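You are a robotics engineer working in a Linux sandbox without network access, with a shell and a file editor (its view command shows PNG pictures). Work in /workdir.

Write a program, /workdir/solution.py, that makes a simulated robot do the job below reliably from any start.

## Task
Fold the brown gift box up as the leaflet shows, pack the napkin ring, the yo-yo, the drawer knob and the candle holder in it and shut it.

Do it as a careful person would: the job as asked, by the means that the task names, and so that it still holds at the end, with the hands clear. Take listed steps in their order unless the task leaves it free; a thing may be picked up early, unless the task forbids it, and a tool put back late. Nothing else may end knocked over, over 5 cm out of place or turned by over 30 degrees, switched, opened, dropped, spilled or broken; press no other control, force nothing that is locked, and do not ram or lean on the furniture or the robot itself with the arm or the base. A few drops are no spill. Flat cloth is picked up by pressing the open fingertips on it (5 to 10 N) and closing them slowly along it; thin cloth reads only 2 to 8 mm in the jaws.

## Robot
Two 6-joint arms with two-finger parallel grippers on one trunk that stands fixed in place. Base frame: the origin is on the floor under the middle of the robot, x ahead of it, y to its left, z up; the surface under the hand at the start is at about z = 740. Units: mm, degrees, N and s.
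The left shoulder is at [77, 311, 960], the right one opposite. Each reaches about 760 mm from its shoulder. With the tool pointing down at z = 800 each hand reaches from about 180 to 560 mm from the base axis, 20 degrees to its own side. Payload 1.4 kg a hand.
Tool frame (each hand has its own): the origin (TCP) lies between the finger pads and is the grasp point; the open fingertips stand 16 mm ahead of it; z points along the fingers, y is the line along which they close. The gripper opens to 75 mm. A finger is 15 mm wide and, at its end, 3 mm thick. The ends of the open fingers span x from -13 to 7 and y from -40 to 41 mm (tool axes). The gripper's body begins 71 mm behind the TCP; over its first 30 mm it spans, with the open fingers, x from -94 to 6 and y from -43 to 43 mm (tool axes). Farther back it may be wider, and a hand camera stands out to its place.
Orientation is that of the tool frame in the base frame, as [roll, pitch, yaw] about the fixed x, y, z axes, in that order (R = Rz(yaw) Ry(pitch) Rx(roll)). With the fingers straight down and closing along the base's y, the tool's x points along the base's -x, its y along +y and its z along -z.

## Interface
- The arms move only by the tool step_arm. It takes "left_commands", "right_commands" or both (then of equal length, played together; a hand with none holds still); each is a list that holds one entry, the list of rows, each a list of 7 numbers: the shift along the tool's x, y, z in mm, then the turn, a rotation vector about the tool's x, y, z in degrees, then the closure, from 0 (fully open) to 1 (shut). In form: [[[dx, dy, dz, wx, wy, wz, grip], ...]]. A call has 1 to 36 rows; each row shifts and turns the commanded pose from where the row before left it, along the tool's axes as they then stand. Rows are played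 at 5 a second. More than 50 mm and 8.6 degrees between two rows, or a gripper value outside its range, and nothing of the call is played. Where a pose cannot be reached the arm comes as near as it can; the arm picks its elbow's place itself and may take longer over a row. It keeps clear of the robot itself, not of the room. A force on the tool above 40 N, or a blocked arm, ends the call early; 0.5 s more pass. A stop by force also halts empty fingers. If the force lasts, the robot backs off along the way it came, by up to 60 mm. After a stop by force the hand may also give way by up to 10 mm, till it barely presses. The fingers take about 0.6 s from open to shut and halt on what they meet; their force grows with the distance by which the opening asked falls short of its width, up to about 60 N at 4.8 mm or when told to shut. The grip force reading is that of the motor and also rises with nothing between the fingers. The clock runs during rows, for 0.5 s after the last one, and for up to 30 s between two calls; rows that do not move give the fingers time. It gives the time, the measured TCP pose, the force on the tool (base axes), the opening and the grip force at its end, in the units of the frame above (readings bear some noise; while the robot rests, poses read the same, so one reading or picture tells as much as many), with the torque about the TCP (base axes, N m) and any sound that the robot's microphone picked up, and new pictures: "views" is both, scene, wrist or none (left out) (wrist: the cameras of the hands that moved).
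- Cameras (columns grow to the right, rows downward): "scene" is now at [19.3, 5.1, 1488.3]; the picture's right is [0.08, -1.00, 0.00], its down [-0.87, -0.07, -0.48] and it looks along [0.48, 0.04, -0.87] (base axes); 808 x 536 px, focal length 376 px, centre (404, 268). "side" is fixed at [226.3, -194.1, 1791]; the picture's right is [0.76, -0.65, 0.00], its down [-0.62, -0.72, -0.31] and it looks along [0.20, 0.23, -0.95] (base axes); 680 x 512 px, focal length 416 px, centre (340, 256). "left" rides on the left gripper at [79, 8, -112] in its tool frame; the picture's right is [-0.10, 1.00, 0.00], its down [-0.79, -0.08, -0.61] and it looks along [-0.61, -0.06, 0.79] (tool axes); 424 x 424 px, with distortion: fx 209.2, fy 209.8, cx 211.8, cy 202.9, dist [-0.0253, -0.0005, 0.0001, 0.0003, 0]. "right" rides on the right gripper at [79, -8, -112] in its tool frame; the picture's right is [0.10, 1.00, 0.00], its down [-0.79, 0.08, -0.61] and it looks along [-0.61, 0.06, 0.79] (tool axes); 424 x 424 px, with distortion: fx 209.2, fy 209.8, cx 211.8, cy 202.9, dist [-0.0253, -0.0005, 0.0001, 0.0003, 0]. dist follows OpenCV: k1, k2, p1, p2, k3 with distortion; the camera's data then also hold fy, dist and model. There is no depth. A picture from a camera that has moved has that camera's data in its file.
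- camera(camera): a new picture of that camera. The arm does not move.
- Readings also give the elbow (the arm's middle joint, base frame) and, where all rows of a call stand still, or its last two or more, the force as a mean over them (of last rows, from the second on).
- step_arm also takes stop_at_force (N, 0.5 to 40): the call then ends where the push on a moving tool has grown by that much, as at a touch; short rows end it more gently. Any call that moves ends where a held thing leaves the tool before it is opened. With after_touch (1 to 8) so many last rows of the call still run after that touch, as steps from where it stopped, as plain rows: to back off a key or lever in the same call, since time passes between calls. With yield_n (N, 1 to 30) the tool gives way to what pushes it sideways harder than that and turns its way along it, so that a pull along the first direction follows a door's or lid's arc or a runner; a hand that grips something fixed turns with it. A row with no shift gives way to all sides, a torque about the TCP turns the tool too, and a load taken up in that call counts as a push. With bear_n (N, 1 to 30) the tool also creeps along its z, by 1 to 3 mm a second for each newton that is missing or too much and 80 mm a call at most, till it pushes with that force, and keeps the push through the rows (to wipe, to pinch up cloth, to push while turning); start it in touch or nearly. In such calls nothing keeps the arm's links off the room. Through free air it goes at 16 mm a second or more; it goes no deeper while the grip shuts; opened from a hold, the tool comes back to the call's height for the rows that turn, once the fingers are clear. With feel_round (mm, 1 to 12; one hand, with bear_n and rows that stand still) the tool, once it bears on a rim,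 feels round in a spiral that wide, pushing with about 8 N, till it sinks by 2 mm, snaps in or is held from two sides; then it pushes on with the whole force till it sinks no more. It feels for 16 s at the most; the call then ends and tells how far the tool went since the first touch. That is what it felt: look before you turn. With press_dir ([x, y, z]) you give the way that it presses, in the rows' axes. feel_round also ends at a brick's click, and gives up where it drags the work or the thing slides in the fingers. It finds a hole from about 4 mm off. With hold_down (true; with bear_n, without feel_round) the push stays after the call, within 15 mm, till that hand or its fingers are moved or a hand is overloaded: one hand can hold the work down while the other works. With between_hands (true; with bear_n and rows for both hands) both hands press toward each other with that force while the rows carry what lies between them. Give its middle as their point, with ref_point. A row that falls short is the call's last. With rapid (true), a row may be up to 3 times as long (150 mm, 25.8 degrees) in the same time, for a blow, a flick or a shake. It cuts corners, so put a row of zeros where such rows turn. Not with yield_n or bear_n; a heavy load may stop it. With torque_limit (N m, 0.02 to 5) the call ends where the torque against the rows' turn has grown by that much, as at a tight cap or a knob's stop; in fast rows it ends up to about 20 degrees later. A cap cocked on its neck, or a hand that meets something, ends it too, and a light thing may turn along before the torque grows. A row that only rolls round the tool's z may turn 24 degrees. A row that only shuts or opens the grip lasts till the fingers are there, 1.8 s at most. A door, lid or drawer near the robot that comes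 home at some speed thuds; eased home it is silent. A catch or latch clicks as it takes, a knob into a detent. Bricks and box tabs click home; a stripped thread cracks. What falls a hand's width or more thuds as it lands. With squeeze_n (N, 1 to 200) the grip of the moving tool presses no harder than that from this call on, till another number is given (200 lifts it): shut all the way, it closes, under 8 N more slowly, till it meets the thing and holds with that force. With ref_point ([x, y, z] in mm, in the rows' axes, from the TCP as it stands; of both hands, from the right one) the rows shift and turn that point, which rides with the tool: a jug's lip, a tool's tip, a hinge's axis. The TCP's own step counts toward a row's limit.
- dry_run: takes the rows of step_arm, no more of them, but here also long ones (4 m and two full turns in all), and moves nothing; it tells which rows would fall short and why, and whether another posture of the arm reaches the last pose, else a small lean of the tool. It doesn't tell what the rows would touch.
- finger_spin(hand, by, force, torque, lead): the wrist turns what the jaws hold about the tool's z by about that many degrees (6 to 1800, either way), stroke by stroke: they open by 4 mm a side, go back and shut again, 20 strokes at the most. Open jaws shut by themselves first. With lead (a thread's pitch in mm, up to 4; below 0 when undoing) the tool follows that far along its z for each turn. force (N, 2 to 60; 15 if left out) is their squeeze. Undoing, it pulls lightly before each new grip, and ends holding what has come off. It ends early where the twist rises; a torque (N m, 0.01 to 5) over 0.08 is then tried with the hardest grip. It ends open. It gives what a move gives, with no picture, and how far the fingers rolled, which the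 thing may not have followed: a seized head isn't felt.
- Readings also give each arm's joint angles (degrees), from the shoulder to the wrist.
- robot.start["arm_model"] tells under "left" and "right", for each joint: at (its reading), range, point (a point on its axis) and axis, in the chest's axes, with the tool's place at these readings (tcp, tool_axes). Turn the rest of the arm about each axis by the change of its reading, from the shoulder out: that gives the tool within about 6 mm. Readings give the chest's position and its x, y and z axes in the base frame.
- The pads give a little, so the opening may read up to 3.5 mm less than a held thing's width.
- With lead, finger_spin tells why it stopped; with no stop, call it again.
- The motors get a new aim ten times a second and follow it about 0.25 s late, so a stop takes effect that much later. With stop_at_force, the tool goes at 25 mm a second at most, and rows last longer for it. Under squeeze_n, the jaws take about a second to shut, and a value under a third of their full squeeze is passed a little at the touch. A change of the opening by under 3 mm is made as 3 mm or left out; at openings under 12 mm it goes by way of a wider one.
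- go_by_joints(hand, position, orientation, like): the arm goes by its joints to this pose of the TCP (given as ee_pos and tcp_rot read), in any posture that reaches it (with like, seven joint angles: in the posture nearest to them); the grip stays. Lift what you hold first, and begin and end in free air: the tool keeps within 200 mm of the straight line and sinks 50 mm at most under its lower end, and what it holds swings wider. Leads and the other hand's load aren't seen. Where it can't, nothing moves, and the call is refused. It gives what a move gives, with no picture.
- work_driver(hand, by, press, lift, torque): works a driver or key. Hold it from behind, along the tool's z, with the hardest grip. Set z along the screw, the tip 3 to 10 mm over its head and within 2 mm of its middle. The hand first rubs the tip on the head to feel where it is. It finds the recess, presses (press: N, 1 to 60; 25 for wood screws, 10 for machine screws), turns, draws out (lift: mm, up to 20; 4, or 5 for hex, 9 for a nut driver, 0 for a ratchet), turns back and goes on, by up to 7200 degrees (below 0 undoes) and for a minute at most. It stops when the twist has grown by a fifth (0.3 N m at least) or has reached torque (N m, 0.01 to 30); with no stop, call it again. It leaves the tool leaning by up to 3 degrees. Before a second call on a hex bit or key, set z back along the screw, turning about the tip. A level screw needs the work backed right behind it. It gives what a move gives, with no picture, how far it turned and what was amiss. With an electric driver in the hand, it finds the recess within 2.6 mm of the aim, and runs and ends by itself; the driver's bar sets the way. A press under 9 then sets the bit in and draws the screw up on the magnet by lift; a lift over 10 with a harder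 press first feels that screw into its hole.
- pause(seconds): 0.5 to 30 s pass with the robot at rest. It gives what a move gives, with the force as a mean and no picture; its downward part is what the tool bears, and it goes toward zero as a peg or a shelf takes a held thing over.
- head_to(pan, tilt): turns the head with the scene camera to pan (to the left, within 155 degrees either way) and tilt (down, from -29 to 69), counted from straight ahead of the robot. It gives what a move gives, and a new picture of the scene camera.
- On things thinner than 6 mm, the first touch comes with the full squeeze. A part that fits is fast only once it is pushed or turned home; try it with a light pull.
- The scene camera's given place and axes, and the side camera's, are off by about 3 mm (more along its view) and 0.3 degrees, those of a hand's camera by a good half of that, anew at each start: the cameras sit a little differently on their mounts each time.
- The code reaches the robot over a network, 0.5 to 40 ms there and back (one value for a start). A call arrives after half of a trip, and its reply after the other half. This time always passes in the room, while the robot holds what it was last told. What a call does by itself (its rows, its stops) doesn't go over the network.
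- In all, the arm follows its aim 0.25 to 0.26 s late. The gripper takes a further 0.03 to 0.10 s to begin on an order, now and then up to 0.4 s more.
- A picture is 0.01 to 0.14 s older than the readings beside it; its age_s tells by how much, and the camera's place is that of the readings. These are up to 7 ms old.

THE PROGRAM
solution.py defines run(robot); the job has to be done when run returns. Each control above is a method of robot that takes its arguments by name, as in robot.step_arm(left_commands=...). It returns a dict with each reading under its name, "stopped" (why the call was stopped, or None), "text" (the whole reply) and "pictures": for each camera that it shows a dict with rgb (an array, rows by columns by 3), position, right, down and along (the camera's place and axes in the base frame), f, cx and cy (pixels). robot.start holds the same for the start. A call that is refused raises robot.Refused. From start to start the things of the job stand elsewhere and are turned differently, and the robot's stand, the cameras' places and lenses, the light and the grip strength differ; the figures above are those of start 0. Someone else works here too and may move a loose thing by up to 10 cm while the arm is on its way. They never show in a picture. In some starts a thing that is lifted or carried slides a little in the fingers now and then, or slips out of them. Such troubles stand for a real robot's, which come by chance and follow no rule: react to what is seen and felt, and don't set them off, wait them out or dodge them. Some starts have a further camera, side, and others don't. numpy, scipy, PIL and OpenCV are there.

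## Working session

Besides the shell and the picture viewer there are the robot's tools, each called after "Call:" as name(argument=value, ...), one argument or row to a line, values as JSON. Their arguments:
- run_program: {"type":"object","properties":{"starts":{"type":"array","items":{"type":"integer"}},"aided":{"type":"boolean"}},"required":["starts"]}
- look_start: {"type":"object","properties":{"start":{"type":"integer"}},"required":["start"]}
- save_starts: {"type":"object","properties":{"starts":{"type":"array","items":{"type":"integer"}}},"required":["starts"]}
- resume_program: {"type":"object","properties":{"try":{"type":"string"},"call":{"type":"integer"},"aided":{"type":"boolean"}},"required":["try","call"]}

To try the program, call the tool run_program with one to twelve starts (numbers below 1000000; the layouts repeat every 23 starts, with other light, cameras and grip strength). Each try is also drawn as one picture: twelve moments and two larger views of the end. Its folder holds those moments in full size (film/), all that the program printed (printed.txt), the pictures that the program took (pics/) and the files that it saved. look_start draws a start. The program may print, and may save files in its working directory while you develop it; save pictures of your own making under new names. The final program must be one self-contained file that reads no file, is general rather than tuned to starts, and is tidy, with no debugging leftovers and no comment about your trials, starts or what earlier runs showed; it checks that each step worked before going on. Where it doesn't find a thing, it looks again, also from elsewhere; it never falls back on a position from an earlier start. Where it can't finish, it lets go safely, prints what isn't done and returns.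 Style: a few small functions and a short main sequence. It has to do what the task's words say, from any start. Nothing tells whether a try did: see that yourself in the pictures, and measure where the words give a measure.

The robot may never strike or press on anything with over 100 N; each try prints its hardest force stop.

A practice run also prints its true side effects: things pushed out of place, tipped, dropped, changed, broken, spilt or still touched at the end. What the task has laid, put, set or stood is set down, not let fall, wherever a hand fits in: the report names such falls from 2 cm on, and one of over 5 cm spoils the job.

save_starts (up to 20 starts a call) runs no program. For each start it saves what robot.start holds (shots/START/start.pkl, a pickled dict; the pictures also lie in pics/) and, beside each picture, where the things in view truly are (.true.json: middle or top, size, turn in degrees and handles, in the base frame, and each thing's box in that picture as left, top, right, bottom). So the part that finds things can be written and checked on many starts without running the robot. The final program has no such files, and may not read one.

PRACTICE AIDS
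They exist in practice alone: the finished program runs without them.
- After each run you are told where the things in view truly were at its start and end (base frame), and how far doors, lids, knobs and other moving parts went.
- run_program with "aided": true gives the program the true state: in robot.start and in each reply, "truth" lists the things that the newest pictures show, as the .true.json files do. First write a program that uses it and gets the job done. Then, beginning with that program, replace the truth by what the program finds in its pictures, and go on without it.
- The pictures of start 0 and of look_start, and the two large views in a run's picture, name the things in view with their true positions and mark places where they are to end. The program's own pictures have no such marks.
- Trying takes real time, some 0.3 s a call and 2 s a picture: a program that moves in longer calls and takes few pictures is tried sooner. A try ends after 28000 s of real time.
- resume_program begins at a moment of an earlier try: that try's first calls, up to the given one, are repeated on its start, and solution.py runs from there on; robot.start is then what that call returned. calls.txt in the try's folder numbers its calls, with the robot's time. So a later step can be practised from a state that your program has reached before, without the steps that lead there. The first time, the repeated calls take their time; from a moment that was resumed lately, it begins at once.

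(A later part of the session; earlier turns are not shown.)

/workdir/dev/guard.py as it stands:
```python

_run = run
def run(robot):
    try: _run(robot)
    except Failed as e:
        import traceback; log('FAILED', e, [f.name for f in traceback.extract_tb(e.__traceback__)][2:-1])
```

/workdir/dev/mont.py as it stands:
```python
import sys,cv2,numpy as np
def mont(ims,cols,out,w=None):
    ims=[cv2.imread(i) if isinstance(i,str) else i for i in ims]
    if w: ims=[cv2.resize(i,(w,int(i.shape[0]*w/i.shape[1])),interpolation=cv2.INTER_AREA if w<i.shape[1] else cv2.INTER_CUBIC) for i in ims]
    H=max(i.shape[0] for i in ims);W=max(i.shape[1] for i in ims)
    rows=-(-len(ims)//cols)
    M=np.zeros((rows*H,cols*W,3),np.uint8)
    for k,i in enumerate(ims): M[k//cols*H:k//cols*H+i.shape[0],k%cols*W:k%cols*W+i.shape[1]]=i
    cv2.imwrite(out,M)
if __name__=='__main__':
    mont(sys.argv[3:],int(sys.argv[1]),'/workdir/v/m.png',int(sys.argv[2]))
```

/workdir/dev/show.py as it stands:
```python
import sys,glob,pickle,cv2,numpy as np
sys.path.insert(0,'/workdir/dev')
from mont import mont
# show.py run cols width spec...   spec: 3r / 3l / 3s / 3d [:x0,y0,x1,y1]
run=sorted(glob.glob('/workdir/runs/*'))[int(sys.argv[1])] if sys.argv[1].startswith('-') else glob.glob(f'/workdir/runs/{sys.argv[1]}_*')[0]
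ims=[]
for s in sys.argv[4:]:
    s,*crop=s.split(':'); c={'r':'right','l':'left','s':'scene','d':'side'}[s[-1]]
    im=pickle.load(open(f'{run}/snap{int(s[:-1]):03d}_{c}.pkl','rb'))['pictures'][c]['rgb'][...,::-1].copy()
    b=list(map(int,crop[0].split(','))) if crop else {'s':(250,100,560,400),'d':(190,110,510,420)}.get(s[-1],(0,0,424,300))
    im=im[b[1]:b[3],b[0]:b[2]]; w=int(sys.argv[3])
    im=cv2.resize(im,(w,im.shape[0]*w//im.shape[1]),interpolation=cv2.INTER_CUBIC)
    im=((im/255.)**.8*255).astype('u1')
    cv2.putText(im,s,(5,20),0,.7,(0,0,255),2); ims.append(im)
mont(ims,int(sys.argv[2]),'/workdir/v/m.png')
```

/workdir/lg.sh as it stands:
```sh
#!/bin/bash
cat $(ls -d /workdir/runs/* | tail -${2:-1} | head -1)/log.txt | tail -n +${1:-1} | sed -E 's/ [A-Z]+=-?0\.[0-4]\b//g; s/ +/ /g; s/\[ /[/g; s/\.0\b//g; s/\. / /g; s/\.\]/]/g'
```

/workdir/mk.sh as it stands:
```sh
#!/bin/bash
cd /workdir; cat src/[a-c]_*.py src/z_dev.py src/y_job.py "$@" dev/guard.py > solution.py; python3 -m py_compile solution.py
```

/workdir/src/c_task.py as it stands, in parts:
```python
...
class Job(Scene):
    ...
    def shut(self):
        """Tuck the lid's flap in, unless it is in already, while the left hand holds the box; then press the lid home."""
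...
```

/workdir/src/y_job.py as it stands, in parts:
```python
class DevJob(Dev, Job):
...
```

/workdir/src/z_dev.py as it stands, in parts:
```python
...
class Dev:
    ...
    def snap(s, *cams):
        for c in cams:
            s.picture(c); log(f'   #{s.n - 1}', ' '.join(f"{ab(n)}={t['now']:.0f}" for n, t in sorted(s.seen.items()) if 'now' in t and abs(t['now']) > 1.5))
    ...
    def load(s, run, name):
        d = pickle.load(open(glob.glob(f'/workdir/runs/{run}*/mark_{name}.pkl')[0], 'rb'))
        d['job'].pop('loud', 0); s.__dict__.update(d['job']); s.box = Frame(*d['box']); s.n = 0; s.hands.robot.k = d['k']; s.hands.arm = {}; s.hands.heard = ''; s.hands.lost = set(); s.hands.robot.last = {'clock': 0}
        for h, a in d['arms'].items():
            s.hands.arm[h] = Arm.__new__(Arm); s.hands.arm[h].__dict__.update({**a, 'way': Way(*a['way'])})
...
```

Call:
run_program(
  starts=[16,17,18,19],
  aided=true,
)

```text
start 16: the program ran to its end; ended at 1081 s after 574 calls; force stops 0; side effects: none; picture: runs/102_start16/film.png
truly, at the start (base frame, mm): brown gift box middle [463.0, 74.0, 741.0], turned -118.0 degrees; napkin ring middle [412.0, 336.0, 754.0], turned 176.0 degrees; brown gift box inside top [465.0, 73.0, 743.0], turned -118.0 degrees; yo-yo middle [466.0, 410.0, 754.0], turned -169.0 degrees; drawer knob middle [401.0, -128.0, 753.0], turned 152.0 degrees; candle holder middle [386.0, -265.0, 753.0], turned -126.0 degrees; brown gift box right front ear middle [333.0, 15.0, 741.0], turned to -0.0 degrees (shut 90.0, open 0.0); brown gift box left front ear middle [441.0, 216.0, 741.0], turned to -0.0 degrees (shut 90.0, open 0.0); brown gift box inner wall middle [344.0, 138.0, 741.0], turned to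 0.0 degrees (shut 90.0, open 0.0); brown gift box right side middle [410.0, -26.0, 741.0], turned to 0.0 degrees (shut 90.0, open 0.0); brown gift box wall top middle [366.0, 126.0, 741.0], turned to -0.0 degrees (shut 90.0, open 0.0); brown gift box front wall middle [389.0, 114.0, 741.0], turned to -0.0 degrees (shut 90.0, open 0.0); brown gift box left side middle [517.0, 175.0, 741.0], turned to 0.0 degrees (shut 90.0, open 0.0); brown gift box right back ear middle [483.0, -66.0, 741.0], turned to 0.0 degrees (shut 90.0, open 0.0); brown gift box left back ear middle [591.0, 135.0, 741.0], turned to 0.0 degrees (shut 90.0, open 0.0); brown gift box back wall middle [538.0, 35.0, 741.0], turned to -0.0 degrees (shut 90.0, open 0.0)
truly, at the end (base frame, mm): brown gift box middle [341.0, 3.0, 741.0], turned -179.0 degrees; napkin ring middle [331.0, 19.0, 757.0], turned 123.0 degrees; brown gift box inside top [341.0, 1.0, 743.0], turned -179.0 degrees; yo-yo middle [292.0, -19.0, 757.0], turned -123.0 degrees; drawer knob middle [383.0, 27.0, 756.0], turned 90.0 degrees; candle holder middle [366.0, -25.0, 756.0], turned -179.0 degrees; brown gift box wall top middle [340.0, 61.0, 787.0], turned to 84.3 degrees (shut 90.0, open 0.0); brown gift box back wall middle [342.0, -60.0, 764.0], turned to 87.1 degrees (shut 90.0, open 0.0); brown gift box right back ear middle [276.0, -57.0, 764.0], turned to 89.3 degrees (shut 90.0, open 0.0); brown gift box front wall middle [340.0, 65.0, 764.0], turned to 89.4 degrees (shut 90.0, open 0.0); brown gift box right front ear middle [277.0, 60.0, 765.0], turned to 89.6 degrees (shut 90.0, open 0.0); brown gift box inner wall middle [340.0, 58.0, 765.0], turned to 94.8 degrees (shut 90.0, open 0.0); brown gift box lid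 flap middle [340.0, 53.0, 772.0], turned to 88.2 degrees (shut 90.0, open 0.0); brown gift box left back ear middle [408.0, -55.0, 764.0], turned to 89.3 degrees (shut 90.0, open 0.0); brown gift box left front ear middle [404.0, 62.0, 765.0], turned to 89.6 degrees (shut 90.0, open 0.0); brown gift box lid middle [341.0, -4.0, 788.0], turned to 91.0 degrees (shut 90.0, open 0.0)
truly, parts that move: brown gift box right front ear turns from 90 (shut) to 0 (open) degrees: -0 at the start, -16.6 to 160.7 on the way, 89.6 at the end; brown gift box left front ear turns from 90 (shut) to 0 (open) degrees: -0 at the start, -9.1 to 160.8 on the way, 89.6 at the end; brown gift box inner wall turns from 90 (shut) to 0 (open) degrees: 0 at the start, 0 to 109.4 on the way, 94.8 at the end; brown gift box right side turns from 90 (shut) to 0 (open) degrees: 0 at the start, -0.1 to 142.1 on the way, 88.9 at the end; brown gift box wall top turns from 90 (shut) to 0 (open) degrees: -0 at the start, -0 to 84.3 on the way, 84.3 at the end; brown gift box front wall turns from 90 (shut) to 0 (open) degrees: -0 at the start, -0 to 90.5 on the way, 89.4 at the end; brown gift box left side turns from 90 (shut) to 0 (open) degrees: 0 at the start, -0.1 to 138.9 on the way, 88.9 at the end; brown gift box right back ear turns from 90 (shut) to 0 (open) degrees: 0 at the start, -16.6 to 169 on the way, 89.3 at the end

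start 17: the program ran to its end; ended at 1123 s after 595 calls; force stops 0; side effects: none; picture: runs/102_start17/film.png
truly, at the start (base frame, mm): brown gift box middle [348.0, -22.0, 741.0], turned -79.0 degrees; napkin ring middle [430.0, 202.0, 754.0], turned -80.0 degrees; brown gift box inside top [350.0, -22.0, 743.0], turned -79.0 degrees; yo-yo middle [501.0, 291.0, 754.0], turned 0.0 degrees; drawer knob middle [362.0, -276.0, 753.0], turned -173.0 degrees; candle holder middle [403.0, -370.0, 753.0], turned -110.0 degrees; brown gift box left side middle [327.0, 90.0, 741.0], turned to 0.0 degrees (shut 90.0, open 0.0); brown gift box left front ear middle [242.0, 74.0, 741.0], turned to -0.0 degrees (shut 90.0, open 0.0); brown gift box left back ear middle [409.0, 105.0, 741.0], turned to 0.0 degrees (shut 90.0, open 0.0); brown gift box right front ear middle [284.0, -150.0, 741.0], turned to -0.0 degrees (shut 90.0, open 0.0); brown gift box right side middle [369.0, -134.0, 741.0], turned to 0.0 degrees (shut 90.0, open 0.0); brown gift box front wall middle [265.0, -38.0, 741.0], turned to -0.0 degrees (shut 90.0, open 0.0); brown gift box back wall middle [431.0, -7.0, 741.0], turned to -0.0 degrees (shut 90.0, open 0.0); brown gift box wall top middle [240.0, -43.0, 741.0], turned to -0.0 degrees (shut 90.0, open 0.0); brown gift box left lid wing middle [492.0, 110.0, 741.0], turned to 0.0 degrees (shut 90.0, open 0.0); brown gift box inner wall middle [215.0, -47.0, 741.0], turned to -0.0 degrees (shut 90.0, open 0.0)
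truly, at the end (base frame, mm): brown gift box middle [339.0, -1.0, 741.0], turned -180.0 degrees; napkin ring middle [326.0, 19.0, 757.0], turned -135.0 degrees; brown gift box inside top [339.0, -3.0, 743.0], turned -180.0 degrees; yo-yo middle [294.0, -28.0, 757.0], turned 46.0 degrees; drawer knob middle [383.0, 20.0, 756.0], turned 128.0 degrees; candle holder middle [365.0, -28.0, 756.0], turned -166.0 degrees; brown gift box back wall middle [340.0, -64.0, 764.0], turned to 87.2 degrees (shut 90.0, open 0.0); brown gift box wall top middle [339.0, 57.0, 786.0], turned to 90.7 degrees (shut 90.0, open 0.0); brown gift box right back ear middle [273.0, -60.0, 764.0], turned to 89.3 degrees (shut 90.0, open 0.0); box leaflet middle [691.0, 368.0, 873.0], turned -94.0 degrees; brown gift box front wall middle [339.0, 60.0, 764.0], turned to 89.3 degrees (shut 90.0, open 0.0); brown gift box inner wall middle [339.0, 53.0, 764.0], turned to 88.4 degrees (shut 90.0, open 0.0); brown gift box left back ear middle [406.0, -59.0, 764.0], turned to 89.3 degrees (shut 90.0, open 0.0); brown gift box lid flap middle [339.0, 49.0, 768.0], turned to 86.6 degrees (shut 90.0, open 0.0); brown gift box left front ear middle [402.0, 57.0, 764.0], turned to 89.6 degrees (shut 90.0, open 0.0); brown gift box lid middle [339.0, -9.0, 786.0], turned to 92.9 degrees (shut 90.0, open 0.0)
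truly, parts that move: brown gift box left side turns from 90 (shut) to 0 (open) degrees: 0 at the start, -0.1 to 142 on the way, 89.3 at the end; brown gift box left front ear turns from 90 (shut) to 0 (open) degrees: -0 at the start, -16.1 to 164.2 on the way, 89.6 at the end; brown gift box left back ear turns from 90 (shut) to 0 (open) degrees: 0 at the start, -16.1 to 169 on the way, 89.3 at the end; brown gift box right front ear turns from 90 (shut) to 0 (open) degrees: -0 at the start, -14.5 to 163.5 on the way, 89.6 at the end; brown gift box right side turns from 90 (shut) to 0 (open) degrees: 0 at the start, -0.1 to 141.4 on the way, 89.3 at the end; brown gift box front wall turns from 90 (shut) to 0 (open) degrees: -0 at the start, -0 to 90.6 on the way, 89.3 at the end; brown gift box back wall turns from 90 (shut) to 0 (open) degrees: -0 at the start, -0.3 to 90.6 on the way, 87.2 at the end; brown gift box wall top turns from 90 (shut) to 0 (open) degrees: -0 at the start, -0 to 97.7 on the way, 90.7 at the end

start 18: the program ran to its end; ended at 1262 s after 687 calls; force stops 0; side effects: none; picture: runs/102_start18/film.png
truly, at the start (base frame, mm): brown gift box middle [424.0, -158.0, 741.0], turned -120.0 degrees; napkin ring middle [210.0, 73.0, 754.0], turned 123.0 degrees; brown gift box inside top [425.0, -159.0, 743.0], turned -120.0 degrees; yo-yo middle [400.0, 191.0, 754.0], turned 92.0 degrees; drawer knob middle [363.0, -372.0, 753.0], turned 76.0 degrees; candle holder middle [297.0, 33.0, 753.0], turned 59.0 degrees; brown gift box left front ear middle [405.0, -16.0, 741.0], turned to -0.0 degrees (shut 90.0, open 0.0); brown gift box right front ear middle [292.0, -214.0, 741.0], turned to -0.0 degrees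 (shut 90.0, open 0.0); brown gift box wall top middle [328.0, -103.0, 741.0], turned to -0.0 degrees (shut 90.0, open 0.0); brown gift box inner wall middle [306.0, -90.0, 741.0], turned to 0.0 degrees (shut 90.0, open 0.0); brown gift box front wall middle [350.0, -116.0, 741.0], turned to -0.0 degrees (shut 90.0, open 0.0); brown gift box right side middle [367.0, -257.0, 741.0], turned to 0.0 degrees (shut 90.0, open 0.0); brown gift box left side middle [480.0, -59.0, 741.0], turned to 0.0 degrees (shut 90.0, open 0.0); brown gift box right back ear middle [440.0, -298.0, 741.0], turned to 0.0 degrees (shut 90.0, open 0.0); brown gift box back wall middle [497.0, -200.0, 741.0], turned to -0.0 degrees (shut 90.0, open 0.0); brown gift box left back ear middle [553.0, -100.0, 741.0], turned to 0.0 degrees (shut 90.0, open 0.0)
truly, at the end (base frame, mm): brown gift box middle [321.0, 81.0, 741.0], turned -176.0 degrees; napkin ring middle [324.0, 90.0, 757.0], turned 59.0 degrees; brown gift box inside top [321.0, 80.0, 743.0], turned -176.0 degrees; yo-yo middle [291.0, 48.0, 757.0], turned 91.0 degrees; drawer knob middle [396.0, 53.0, 756.0], turned -59.0 degrees; candle holder middle [342.0, 44.0, 756.0], turned -1.0 degrees; brown gift box wall top middle [316.0, 140.0, 787.0], turned to 82.0 degrees (shut 90.0, open 0.0); brown gift box front wall middle [316.0, 143.0, 764.0], turned to 89.4 degrees (shut 90.0, open 0.0); brown gift box inner wall middle [317.0, 136.0, 765.0], turned to 97.0 degrees (shut 90.0, open 0.0); brown gift box left front ear middle [380.0, 145.0, 765.0], turned to 89.6 degrees (shut 90.0, open 0.0); brown gift box right front ear middle [253.0, 135.0, 765.0], turned to 89.6 degrees (shut 90.0, open 0.0); box leaflet middle [637.0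, 353.0, 873.0], turned -75.0 degrees; brown gift box lid flap middle [332.0, -57.0, 876.0], turned to 40.7 degrees (shut 90.0, open 0.0); brown gift box left side middle [413.0, 89.0, 764.0], turned to 88.7 degrees (shut 90.0, open 0.0); brown gift box right side middle [229.0, 74.0, 764.0], turned to 88.8 degrees (shut 90.0, open 0.0); brown gift box lid middle [331.0, -43.0, 807.0], turned to 53.7 degrees (shut 90.0, open 0.0)
truly, parts that move: brown gift box left front ear turns from 90 (shut) to 0 (open) degrees: -0 at the start, -15.8 to 163.6 on the way, 89.6 at the end; brown gift box right front ear turns from 90 (shut) to 0 (open) degrees: -0 at the start, -8.9 to 162.1 on the way, 89.6 at the end; brown gift box wall top turns from 90 (shut) to 0 (open) degrees: -0 at the start, -0.2 to 82.3 on the way, 82 at the end; brown gift box inner wall turns from 90 (shut) to 0 (open) degrees: 0 at the start, 0 to 109.4 on the way, 97 at the end; brown gift box front wall turns from 90 (shut) to 0 (open) degrees: -0 at the start, -0 to 90.1 on the way, 89.4 at the end; brown gift box right side turns from 90 (shut) to 0 (open) degrees: 0 at the start, -0.1 to 138.8 on the way, 88.8 at the end; brown gift box left side turns from 90 (shut) to 0 (open) degrees: 0 at the start, -0.1 to 141.9 on the way, 88.7 at the end; brown gift box right back ear turns from 90 (shut) to 0 (open) degrees: 0 at the start, -8.9 to 172 on the way, 83 at the end

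start 19: the program ran to its end; ended at 1119 s after 599 calls; force stops 0; side effects: none; picture: runs/102_start19/film.png
truly, at the start (base frame, mm): brown gift box middle [347.0, -32.0, 741.0], turned -79.0 degrees; napkin ring middle [329.0, 215.0, 754.0], turned -133.0 degrees; brown gift box inside top [349.0, -31.0, 743.0], turned -79.0 degrees; yo-yo middle [467.0, 254.0, 754.0], turned -50.0 degrees; drawer knob middle [250.0, -196.0, 753.0], turned -14.0 degrees; candle holder middle [285.0, -392.0, 753.0], turned -139.0 degrees; brown gift box left side middle [325.0, 80.0, 741.0], turned to 0.0 degrees (shut 90.0, open 0.0); brown gift box left back ear middle [408.0, 96.0, 741.0], turned to 0.0 degrees (shut 90.0, open 0.0); brown gift box left front ear middle [240.0, 64.0, 741.0], turned to -0.0 degrees (shut 90.0, open 0.0); brown gift box right front ear middle [284.0, -160.0, 741.0], turned to -0.0 degrees (shut 90.0, open 0.0); brown gift box front wall middle [264.0, -48.0, 741.0], turned to -0.0 degrees (shut 90.0, open 0.0); brown gift box back wall middle [430.0, -16.0, 741.0], turned to -0.0 degrees (shut 90.0, open 0.0); brown gift box left lid wing middle [490.0, 102.0, 741.0], turned to 0.0 degrees (shut 90.0, open 0.0); brown gift box right side middle [369.0, -144.0, 741.0], turned to 0.0 degrees (shut 90.0, open 0.0); brown gift box wall top middle [239.0, -53.0, 741.0], turned to -0.0 degrees (shut 90.0, open 0.0); brown gift box inner wall middle [214.0, -58.0, 741.0], turned to 0.0 degrees (shut 90.0, open 0.0)
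truly, at the end (base frame, mm): brown gift box middle [342.0, 1.0, 741.0], turned -178.0 degrees; brown gift box inside top [342.0, -1.0, 743.0], turned -178.0 degrees; yo-yo middle [299.0, -27.0, 757.0], turned -2.0 degrees; drawer knob middle [388.0, 21.0, 756.0], turned -72.0 degrees; candle holder middle [371.0, -29.0, 756.0], turned 164.0 degrees; box leaflet middle [653.0, 342.0, 873.0], turned -80.0 degrees; brown gift box wall top middle [340.0, 60.0, 787.0], turned to 81.5 degrees (shut 90.0, open 0.0); brown gift box front wall middle [340.0, 63.0, 764.0], turned to 89.4 degrees (shut 90.0, open 0.0); brown gift box back wall middle [344.0, -62.0, 764.0], turned to 87.0 degrees (shut 90.0, open 0.0); brown gift box right front ear middle [277.0, 57.0, 765.0], turned to 89.6 degrees (shut 90.0, open 0.0); brown gift box right back ear middle [278.0, -60.0, 764.0], turned to 89.3 degrees (shut 90.0, open 0.0); brown gift box inner wall middle [340.0, 56.0, 765.0], turned to 97.5 degrees (shut 90.0, open 0.0); brown gift box lid flap middle [341.0, 51.0, 773.0], turned to 88.6 degrees (shut 90.0, open 0.0); brown gift box left front ear middle [404.0, 62.0, 765.0], turned to 89.6 degrees (shut 90.0, open 0.0); brown gift box left back ear middle [411.0, -55.0, 764.0], turned to 89.3 degrees (shut 90.0, open 0.0); brown gift box lid middle [342.0, -6.0, 789.0], turned to 90.5 degrees (shut 90.0, open 0.0)
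truly, parts that move: brown gift box left side turns from 90 (shut) to 0 (open) degrees: 0 at the start, -0.1 to 142.1 on the way, 88.8 at the end; brown gift box left back ear turns from 90 (shut) to 0 (open) degrees: 0 at the start, -16.3 to 166 on the way, 89.3 at the end; brown gift box left front ear turns from 90 (shut) to 0 (open) degrees: -0 at the start, -16.4 to 162.9 on the way, 89.6 at the end; brown gift box right front ear turns from 90 (shut) to 0 (open) degrees: -0 at the start, -14.1 to 164 on the way, 89.6 at the end; brown gift box front wall turns from 90 (shut) to 0 (open) degrees: -0 at the start, -0 to 90.6 on the way, 89.4 at the end; brown gift box back wall turns from 90 (shut) to 0 (open) degrees: -0 at the start, -0.2 to 90.6 on the way, 87 at the end; brown gift box left lid wing turns from 90 (shut) to 0 (open) degrees: 0 at the start, 0 to 172 on the way, 97.2 at the end; brown gift box right side turns from 90 (shut) to 0 (open) degrees: 0 at the start, -0.1 to 141.4 on the way, 88.8 at the end
Trouble: an arm was stopped
```

```bash
cd /workdir && ./sm.py
```

```text
102_start16 #0 (-2.1 -3.4 -0.5) | c24 park candle w33 | c45 park knob w34 | c67 slide | c106 cr_side L #26 LS=11 | c122 cr_side R #27 RS=13/11 | c138 side L #28 LS=80 | c170 side R crank 20+6:3 26+7:3 31+7:4 37+6:4 49+2:4 58-1:4 69-1:4 78-2:4 85-2:4 91-2:4 98-2:4 109-1:4 120+0:4 132+0:4 140+0:4 144+0:4 146+1:5 148+1:5 #29 RS=81/81 | c202 ears L #30 LS=68 LBE=89 LFE=87/85 | c222 ears R #31 RS=70/68 RBE=93/90 RFE=87/86 | c242 cr_end 1 #32 BW=19/19 | c254 carry | c265 cr_end -1 #34 FW=22/23 | c277 roll_front click #35 FW=89/89 | c320 carry | c331 wing L crank 27-5:3 29-2:4 29-2:5 31-1:6 36-1:6 45-1:6 56-2:6 70-2:5 82-2:5 93-1:5 106+0:4 118-1:4 122-8:4 132-4:4 141-3:4 151-1:4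 160+0:4 169+1:4 179+3:4 185+3:4 185+3:4 #37 LW=90 | c367 wing R #38 RW=101/99 | c402 carry | c414 lid_flap #40 F=62/60 | c443 pack ring w43 in [12 -16] | c464 pack yo-yo w49 in [47 22] | c485 pack knob w34 in [-43 -22] | c506 pack candle w33 in [-19 29] | c527 shut #49 BW=88/87 LID=92/91 F=64/88 

102_start17 #0 (2.4 -4.7 -0.5)(2.4 -4.7 -0.5) | c24 park candle w51 | c45 park ring w42 | c67 park knob w34 | c89 slide | c128 cr_side L #28 LS=14 | c144 cr_side R #29 RS=16/11 | c160 side L #30 LS=83 | c195 side R #31 RS=82/81 | c229 ears L #32 LS=72 LBE=85 LFE=92 | c249 ears R #33 RS=67/66 RBE=87/89 RFE=91/88 | c269 cr_end 1 #34 BW=19/19 | c281 carry | c292 cr_end -1 #36 FW=21/22 | c304 roll_front TEXT ['steer', 'steer'] ['stopped in row 1 (left hand): the held thing left the tool; the commanded pose is now the measured one'] click #37 FW=88/89 | c351 carry | c362 wing L #39 LW=90 | c398 wing R #40 RW=101/99 | c434 carry | c446 lid_flap #42 F=57/53 | c475 pack ring w42 in [15 -19] | c496 pack yo-yo w50 in [44 27] | c517 pack knob w34 in [-44 -20] | c538 pack candle w33 in [-20 27] | c558 shut #51 BW=89/87 LID=96/93 F=58/87 

102_start18 #0 (-0.7 4.2 -0.0)(-0.7 4.2 -0.0) | c28 park knob w34 | c50 park yo-yo w50 | c71 park candle w33 | c92 slide | c131 cr_side L #30 LS=14 | c147 cr_side R #31 RS=13/11 | c163 side L #32 LS=81 | c196 side R #33 RS=78/79 | c228 ears L #34 LS=70 LBE=66 LFE=89 | c248 ears R #35 RS=65/66 RBE=89/90 RFE=86/85 | c268 cr_end 1 #36 BW=18/16 | c280 carry #37 (-3.6 0.2 -0.6) | c291 cr_end -1 #38 FW=21/22 | c303 roll_front click #39 FW=90/89 | c348 carry | c359 wing L #41 LW=8 | c387 wing L #42 LW=90 | c424 wing R #43 RW=100/99 | c460 carry | c472 lid_flap crank 27-2:3 27-0:4 29-1:5 29-0:6 32-0:6 41-1:6 48-2:7 54-2:7 58-2:8 65-2:8 84+2:7 94+7:7 94+3:7 94+1:7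 #45 F=34/43 | c501 lid_flap #46 F=47/52 | c526 pack ring tilt 10 w42 | c550 pack ring w42 in [14 -21] | c570 pack yo-yo w50 in [45 13] | c591 pack knob w34 in [-43 -18] | c612 pack candle w33 in [-22 32] | c631 shut TEXT ['steer', 'steer'] ['stopped in row 3 (right hand): the held thing left the tool; the commanded pose is now the measured one'] FAILED the box is not to be seen ['script', 'shut_lid', 'attempt', 'attempt', 'look'] 

102_start19 #0 (-3.7 -1.4 0.0)(-3.7 -1.4 0.0) | c24 park candle w32 | c45 park ring w42 | c66 park knob tilt 20 w34 | c87 slide | c126 cr_side L #28 LS=13 | c142 cr_side R #29 RS=15/12 | c157 side L #30 LS=83 | c192 side R #31 RS=81/80 | c224 ears L #32 LS=73 LBE=82 LFE=92 | c244 ears R #33 RS=67/65 RBE=85/91 RFE=90/87 | c263 cr_end 1 #34 BW=20/19 | c275 carry | c286 cr_end -1 #36 FW=23/23 | c298 roll_front TEXT ['steer', 'steer'] ['stopped in row 4 (left hand): the held thing left the tool; the commanded pose is now the measured one'] click #37 FW=89/89 | c347 carry | c358 wing L #39 LW=90 | c394 wing R #40 RW=101/100 | c430 carry | c442 lid_flap #42 F=58/54 | c471 pack ring w42 TEXT ['move_thing', 'pack'] ['stopped in row 7 (left hand): the held thing left the tool; the commanded pose is now the measured one'] 909 l move_thing<pack [1 -199 63] e [-10 -74 -24] F [0 -1 0] w2.3 STOP TROUBLE an arm was stopped | c487 pack ring w43 in [14 -16] | c506 pack yo-yo w50 in [44 28] | c525 pack knob w34 in [-46 -17] | c545 pack candle w33 in [-22 31] | c563 shut #53 BW=88/87 LID=96/90 F=60/89 
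```

```bash
cd /workdir && tail -22 runs/102_start18/log.txt | cut -c1-220; tail -62 runs/102_start18/calls.txt | cut -c1-150 | head -60; ls runs/102_start18/snap05*
```

```text
   #50 [343.  -5. 179.] (2.5 1.2 -0.7) [DK Y CH NR]
1035s c550 pack napkin ring
   picked l [285. 287.] true [277. 278.] tilt 0 w42
   #52 [343.  -5. 179.] (2.5 1.2 -0.7) [DK CH Y]
   in [ 14. -21.]
1067s c570 pack yo-yo
   picked l [428. 290.] true [426. 279.] tilt 0 w50
   hover error l [ 3. -7.  3.]
   #54 [343.  -5. 179.] (2.5 1.2 -0.7) [DK CH]
   in [45. 13.]
1101s c591 pack drawer knob
   picked r [ 433. -444.] true [ 433. -446.] tilt 0 w34
   #56 [343.  -5. 179.] (2.4 1.2 -0.6) [CH]
   in [-43. -18.]
1137s c612 pack candle holder
   picked l [347. 289.] true [345. 280.] tilt 0 w33
   #58 [343.  -5. 179.] (2.4 1.3 -0.6) []
   in [-22.  32.]
MARK pack_things call 631
1169s c631 shut
   TEXT ['steer', 'steer'] ['stopped in row 3 (right hand): the held thing left the tool; the commanded pose is now the measured one']
FAILED the box is not to be seen ['script', 'shut_lid', 'attempt', 'attempt', 'look']
626 1160.0 s step_arm
627 1161.1 s step_arm
628 1163.0 s step_arm
629 1165.2 s step_arm
630 1168.9 s step_arm
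631 1168.9 s camera
632 1172.5 s step_arm
633 1173.8 s step_arm
634 1175.0 s step_arm
635 1176.3 s step_arm
636 1177.4 s step_arm
637 1178.3 s step_arm
638 1179.2 s step_arm
639 1180.2 s step_arm
640 1182.5 s step_arm
641 1184.3 s step_arm
642 1186.4 s step_arm
643 1187.5 s step_arm
644 1189.1 s step_arm
645 1196.5 s step_arm
646 1200.8 s step_arm
647 1203.9 s step_arm
648 1207.7 s step_arm
649 1209.6 s step_arm
650 1211.7 s step_arm
651 1212.8 s step_arm
652 1213.7 s step_arm
653 1214.7 s step_arm
654 1216.2 s step_arm
655 1217.1 s step_arm
656 1218.0 s step_arm
657 1218.9 s step_arm
658 1220.5 s step_arm
659 1221.4 s step_arm
660 1222.3 s step_arm
661 1223.2 s step_arm
662 1224.5 s step_arm
663 1225.5 s step_arm
664 1226.4 s step_arm
665 1227.3 s step_arm
666 1231.2 s step_arm
667 1234.8 s step_arm
668 1236.3 s step_arm
669 1237.2 s step_arm
670 1238.1 s step_arm
671 1239.0 s step_arm
672 1240.6 s step_arm
673 1241.5 s step_arm
674 1242.4 s step_arm
675 1243.3 s step_arm
676 1245.5 s step_arm
677 1247.0 s step_arm
678 1250.1 s step_arm
679 1250.8 s go_by_joints
680 1254.5 s step_arm
681 1255.3 s go_by_joints
682 1255.3 s camera
683 1257.8 s head_to
684 1257.8 s camera
685 1260.1 s head_to
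runs/102_start18/snap050_scene.pkl
runs/102_start18/snap051_left.pkl
runs/102_start18/snap052_scene.pkl
runs/102_start18/snap053_left.pkl
runs/102_start18/snap054_scene.pkl
runs/102_start18/snap055_right.pkl
runs/102_start18/snap056_scene.pkl
runs/102_start18/snap057_left.pkl
runs/102_start18/snap058_scene.pkl
runs/102_start18/snap059_scene.pkl
```

View /workdir/runs/102_start18/film.png

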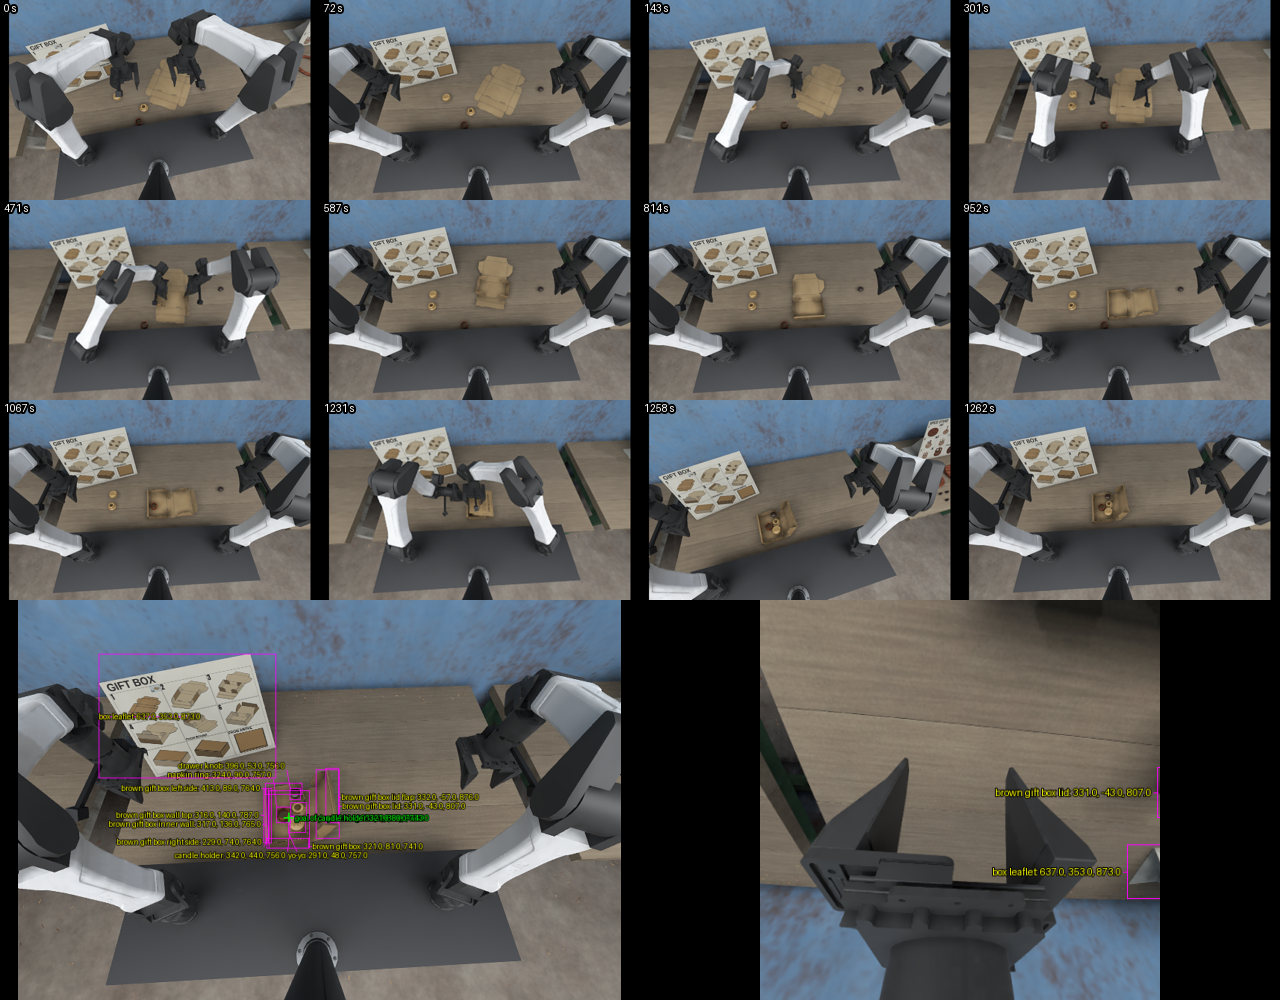

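```bash
cd /workdir && cat > dev/f2.py <<'EOF'
def run(robot):
    j = DevJob(robot); H = j.hands; j.load('102_start18', 'c631'); H.quiet = False
    j.film = {'raise_lid': ('right',), 'tuck_flap': ('left', 'right'), 'steer': ('left',), 'shut': ('left', 'right'), 'bear': ('left',)}
    j.shut(); j.snap('scene')
EOF
./mk.sh dev/f2.py
```

```text
(no output)
```

Call:
resume_program(
  try="102_start18",
  call=631,
  aided=true,
)

```text
start 18: the program ran to its end; ended at 1246 s after 88 calls; force stops 0; side effects: gift box lid is still touched; picture: runs/103_start18/film.png
truly, at the start (base frame, mm): brown gift box middle [424.0, -158.0, 741.0], turned -120.0 degrees; napkin ring middle [210.0, 73.0, 754.0], turned 123.0 degrees; brown gift box inside top [425.0, -159.0, 743.0], turned -120.0 degrees; yo-yo middle [400.0, 191.0, 754.0], turned 92.0 degrees; drawer knob middle [363.0, -372.0, 753.0], turned 76.0 degrees; candle holder middle [297.0, 33.0, 753.0], turned 59.0 degrees; brown gift box left front ear middle [405.0, -16.0, 741.0], turned to -0.0 degrees (shut 90.0, open 0.0); brown gift box right front ear middle [292.0, -214.0, 741.0], turned to -0.0 degrees (shut 90.0, open 0.0); brown gift box wall top middle [328.0, -103.0, 741.0], turned to -0.0 degrees (shut 90.0, open 0.0); brown gift box inner wall middle [306.0, -90.0, 741.0], turned to 0.0 degrees (shut 90.0, open 0.0); brown gift box front wall middle [350.0, -116.0, 741.0], turned to -0.0 degrees (shut 90.0, open 0.0); brown gift box right side middle [367.0, -257.0, 741.0], turned to 0.0 degrees (shut 90.0, open 0.0); brown gift box left side middle [480.0, -59.0, 741.0], turned to 0.0 degrees (shut 90.0, open 0.0); brown gift box right back ear middle [440.0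, -298.0, 741.0], turned to 0.0 degrees (shut 90.0, open 0.0); brown gift box back wall middle [497.0, -200.0, 741.0], turned to -0.0 degrees (shut 90.0, open 0.0); brown gift box left back ear middle [553.0, -100.0, 741.0], turned to 0.0 degrees (shut 90.0, open 0.0)
truly, at the end (base frame, mm): brown gift box middle [355.0, 45.0, 741.0], turned 176.0 degrees; napkin ring middle [350.0, 72.0, 757.0], turned 60.0 degrees; brown gift box inside top [355.0, 44.0, 743.0], turned 176.0 degrees; yo-yo middle [305.0, 57.0, 757.0], turned 116.0 degrees; drawer knob middle [399.0, 61.0, 756.0], turned 11.0 degrees; candle holder middle [378.0, 24.0, 756.0], turned 8.0 degrees; brown gift box wall top middle [360.0, 104.0, 787.0], turned to 81.9 degrees (shut 90.0, open 0.0); brown gift box lid flap middle [353.0, 12.0, 869.0], turned to 47.2 degrees (shut 90.0, open 0.0); brown gift box inner wall middle [359.0, 100.0, 765.0], turned to 97.0 degrees (shut 90.0, open 0.0); brown gift box front wall middle [360.0, 107.0, 764.0], turned to 89.4 degrees (shut 90.0, open 0.0); brown gift box lid middle [350.0, -30.0, 813.0], turned to 88.9 degrees (shut 90.0, open 0.0); brown gift box right front ear middle [296.0, 108.0, 765.0], turned to 89.9 degrees (shut 90.0, open 0.0); brown gift box left front ear middle [423.0, 99.0, 765.0], turned to 89.8 degrees (shut 90.0, open 0.0); brown gift box right lid wing middle [268.0, -9.0, 808.0], turned to 103.9 degrees (shut 90.0, open 0.0); brown gift box right back ear middle [282.0, 5.0, 764.0], turned to 120.1 degrees (shut 90.0, open 0.0); brown gift box right side middle [264.0, 52.0, 764.0], turned to 88.6 degrees (shut 90.0, open 0.0)
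truly, parts that move: brown gift box left front ear turns from 90 (shut) to 0 (open) degrees: -0 at the start, -15.8 to 163.6 on the way, 89.8 at the end; brown gift box right front ear turns from 90 (shut) to 0 (open) degrees: -0 at the start, -8.9 to 162.1 on the way, 89.9 at the end; brown gift box wall top turns from 90 (shut) to 0 (open) degrees: -0 at the start, -0.2 to 82.3 on the way, 81.9 at the end; brown gift box inner wall turns from 90 (shut) to 0 (open) degrees: 0 at the start, 0 to 109.4 on the way, 97 at the end; brown gift box front wall turns from 90 (shut) to 0 (open) degrees: -0 at the start, -0 to 90.6 on the way, 89.4 at the end; brown gift box right side turns from 90 (shut) to 0 (open) degrees: 0 at the start, -0.1 to 138.8 on the way, 88.6 at the end; brown gift box left side turns from 90 (shut) to 0 (open) degrees: 0 at the start, -0.1 to 141.9 on the way, 88.7 at the end; brown gift box right back ear turns from 90 (shut) to 0 (open) degrees: 0 at the start, -8.9 to 172 on the way, 120.1 at the end
```

```bash
cd /workdir && ./lg.sh | sed -E 's/ (IW|LBE|LS|RBE|RS|RFE|WT|FW|LFE)=[0-9]+//g'
```

```text
 #0 BW=13
 #1 BW=13
 #2 BW=13
 #3 BW=13
 #4 BW=13
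 steer 10 l e [-1 -2 -7] push [-1 1 -2]
1182 l bear<shut [-21 -55 45] e [-3 -1 -5] F [-1 0 15] w0 
 #5 BW=13
1188 r raise_lid<shut [19 228 9] e [4 1 -3] F [-2 2 -2] w0 
 #6 F=52 LW=98 RW=99
1196 r raise_lid<shut [16 42 118] e [1 -2 5] F [2 5 3] w0 
 #7 BW=43 F=51 LID=76 RW=99
1200 r raise_lid<shut [16 11 78] e [1 -3 -1] F [2 3 1] w0 
 #8 BW=48 F=51 LID=104 RW=112
1203 r tuck_flap<shut [16 18 78] e [1 5 -2] F [0 3 1] w70.9 
 #9 F=51 LID=104 RW=110
 #10 F=51 LID=104 RW=110
1206 r tuck_flap<shut [17 29 75] e [2 15 -5] F [3 2 2] w62.1 
 #11 F=51 LID=107 RW=109
 #12 F=51 LID=107 RW=109
 #13 F=51 LID=115 RW=109
 TEXT ['steer', 'steer'] ['stopped in row 3 (right hand): the held thing left the tool; the commanded pose is now the measured one']
 #14 F=51 LID=115 RW=109
 #15 F=47 LID=114 RW=109
 #16 F=46 LID=114 RW=109
 #17 F=46 LID=114 RW=109
 #18 F=45 LID=116 RW=109
 #19 F=45 LID=116 RW=109
 #20 F=45 LID=116 RW=109
 #21 F=45 LID=116 RW=109
 #22 F=46 LID=118 RW=108
 #23 F=46 LID=118 RW=108
 #24 F=46 LID=118 RW=108
 #25 F=46 LID=118 RW=108
 #26 F=47 LID=120 RW=108
 #27 F=47 LID=120 RW=108
 #28 F=47 LID=120 RW=108
 #29 F=47 LID=120 RW=108
 steer 34 r e [3 13 2] push [-1 2 -2]
1231 r tuck_flap<shut [19 18 53] e [4 13 -5] F [-2 -2 2] w74.4 
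 #30 F=47 LID=126 RW=105
 #31 F=47 LID=126 RW=105
1234 l shut<run [-19 -94 53] e [-1 1 -5] F [1 1 -2] w0 
 #32 F=47 LID=126 RW=105
 #33 F=47 LID=126 RW=105
 #34 F=47 LID=127 RW=106
 #35 F=47 LID=127 RW=106
 #36 F=47 LID=127 RW=106
 #37 F=47 LID=127 RW=106
 #38 F=47 LID=127 RW=106
 #39 F=47 LID=127 RW=107
 #40 F=47 LID=128 RW=108
 #41 F=47 LID=128 RW=108
 steer 16 r e [1 1 1] push [2 3 -6]
 #42 F=47 LID=89 RW=104
```

```bash
cd /workdir && python3 dev/show.py -1 4 380 5l 6r 7r 8r 9l 10r 11l 30l
```

```text
(no output)
```

View /workdir/v/m.png

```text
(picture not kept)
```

```bash
cd /workdir && python3 - <<'EOF'
import pickle,glob
for k,c in ((5,'left'),(6,'right'),(7,'right'),(8,'right'),(9,'left'),(10,'right'),(30,'left')):
    t=pickle.load(open(f'runs/103_start18/snap{k:03d}_{c}.pkl','rb'))['truth']; t=t['things'] if isinstance(t,dict) else t
    print(k,[(x['name'].replace('brown gift box','').replace(' ','')[:12],round(x['now']) if 'now' in x else (x['centre'],x.get('tilt'))) for x in t if 'now' in x or x['name']=='brown gift box'])
EOF
grep -h "raise_lid" -A1 runs/09[0-6]*/log.txt | grep -E "BW|raise" | cut -c1-110 | tail -24
```

```text
5 [('', ([342.0, -10.0, 741.0], 0)), ('walltop', 82), ('frontwall', 89), ('innerwall', 97), ('leftfrontear', 90), ('rightfrontea', 90), ('leftside', 89), ('rightside', 89), ('leftbackear', 73), ('rightbackear', 89), ('backwall', 13)]
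6 [('', ([342.0, -10.0, 741.0], 0)), ('walltop', 82), ('lidflap', 52), ('frontwall', 89), ('innerwall', 97), ('leftfrontear', 90), ('lid', 0), ('rightfrontea', 90), ('rightlidwing', 99), ('leftside', 89), ('leftlidwing', 98)]
7 [('', ([341.0, -10.0, 745.0], 4)), ('walltop', 82), ('frontwall', 89), ('innerwall', 97), ('lidflap', 51), ('lid', 76), ('leftfrontear', 90), ('rightfrontea', 90), ('rightlidwing', 99), ('leftside', 89), ('backwall', 43)]
8 [('', ([341.0, -9.0, 741.0], 0)), ('walltop', 82), ('frontwall', 89), ('innerwall', 97), ('lid', 104), ('lidflap', 51), ('leftfrontear', 90), ('rightlidwing', 112), ('rightfrontea', 90), ('rightbackear', 159), ('backwall', 48)]
9 [('', ([341.0, -9.0, 741.0], 0)), ('walltop', 82), ('lidflap', 51), ('frontwall', 89), ('innerwall', 97), ('leftfrontear', 90), ('lid', 104), ('rightfrontea', 90), ('rightlidwing', 110), ('leftside', 89), ('rightside', 89)]
10 [('', ([341.0, -9.0, 741.0], 0)), ('walltop', 82), ('lidflap', 51), ('frontwall', 89), ('innerwall', 97), ('leftfrontear', 90), ('lid', 104), ('rightfrontea', 90), ('rightlidwing', 110), ('leftside', 89), ('rightside', 89)]
30 [('', ([340.0, -10.0, 741.0], 0)), ('walltop', 82), ('lidflap', 47), ('frontwall', 91), ('innerwall', 97), ('leftfrontear', 91), ('lid', 126), ('rightfrontea', 91), ('rightside', 89), ('rightlidwing', 105), ('rightbackear', 172)]
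1142 r raise_lid<shut [ 20. 225.  12.] e [ 5. -1.  0.] F [-2.  1. -1.] w0.0 
1149 r raise_lid<shut [ 16.  44. 111.] e [ 1. -0. -2.] F [2. 3. 0.] w0.0 
1154 r raise_lid<shut [18.  9. 79.] e [ 3. -5. -0.] F [2. 2. 2.] w0.0 
1052 r raise_lid<shut [ 18. 226.  10.] e [ 3. -1. -2.] F [-1.  2. -2.] w0.0 
1059 r raise_lid<shut [ 15.  44. 111.] e [-0.  1. -2.] F [2. 3. 2.] w0.0 
1064 r raise_lid<shut [16. 13. 77.] e [ 1. -1. -2.] F [3. 2. 3.] w0.0 
```

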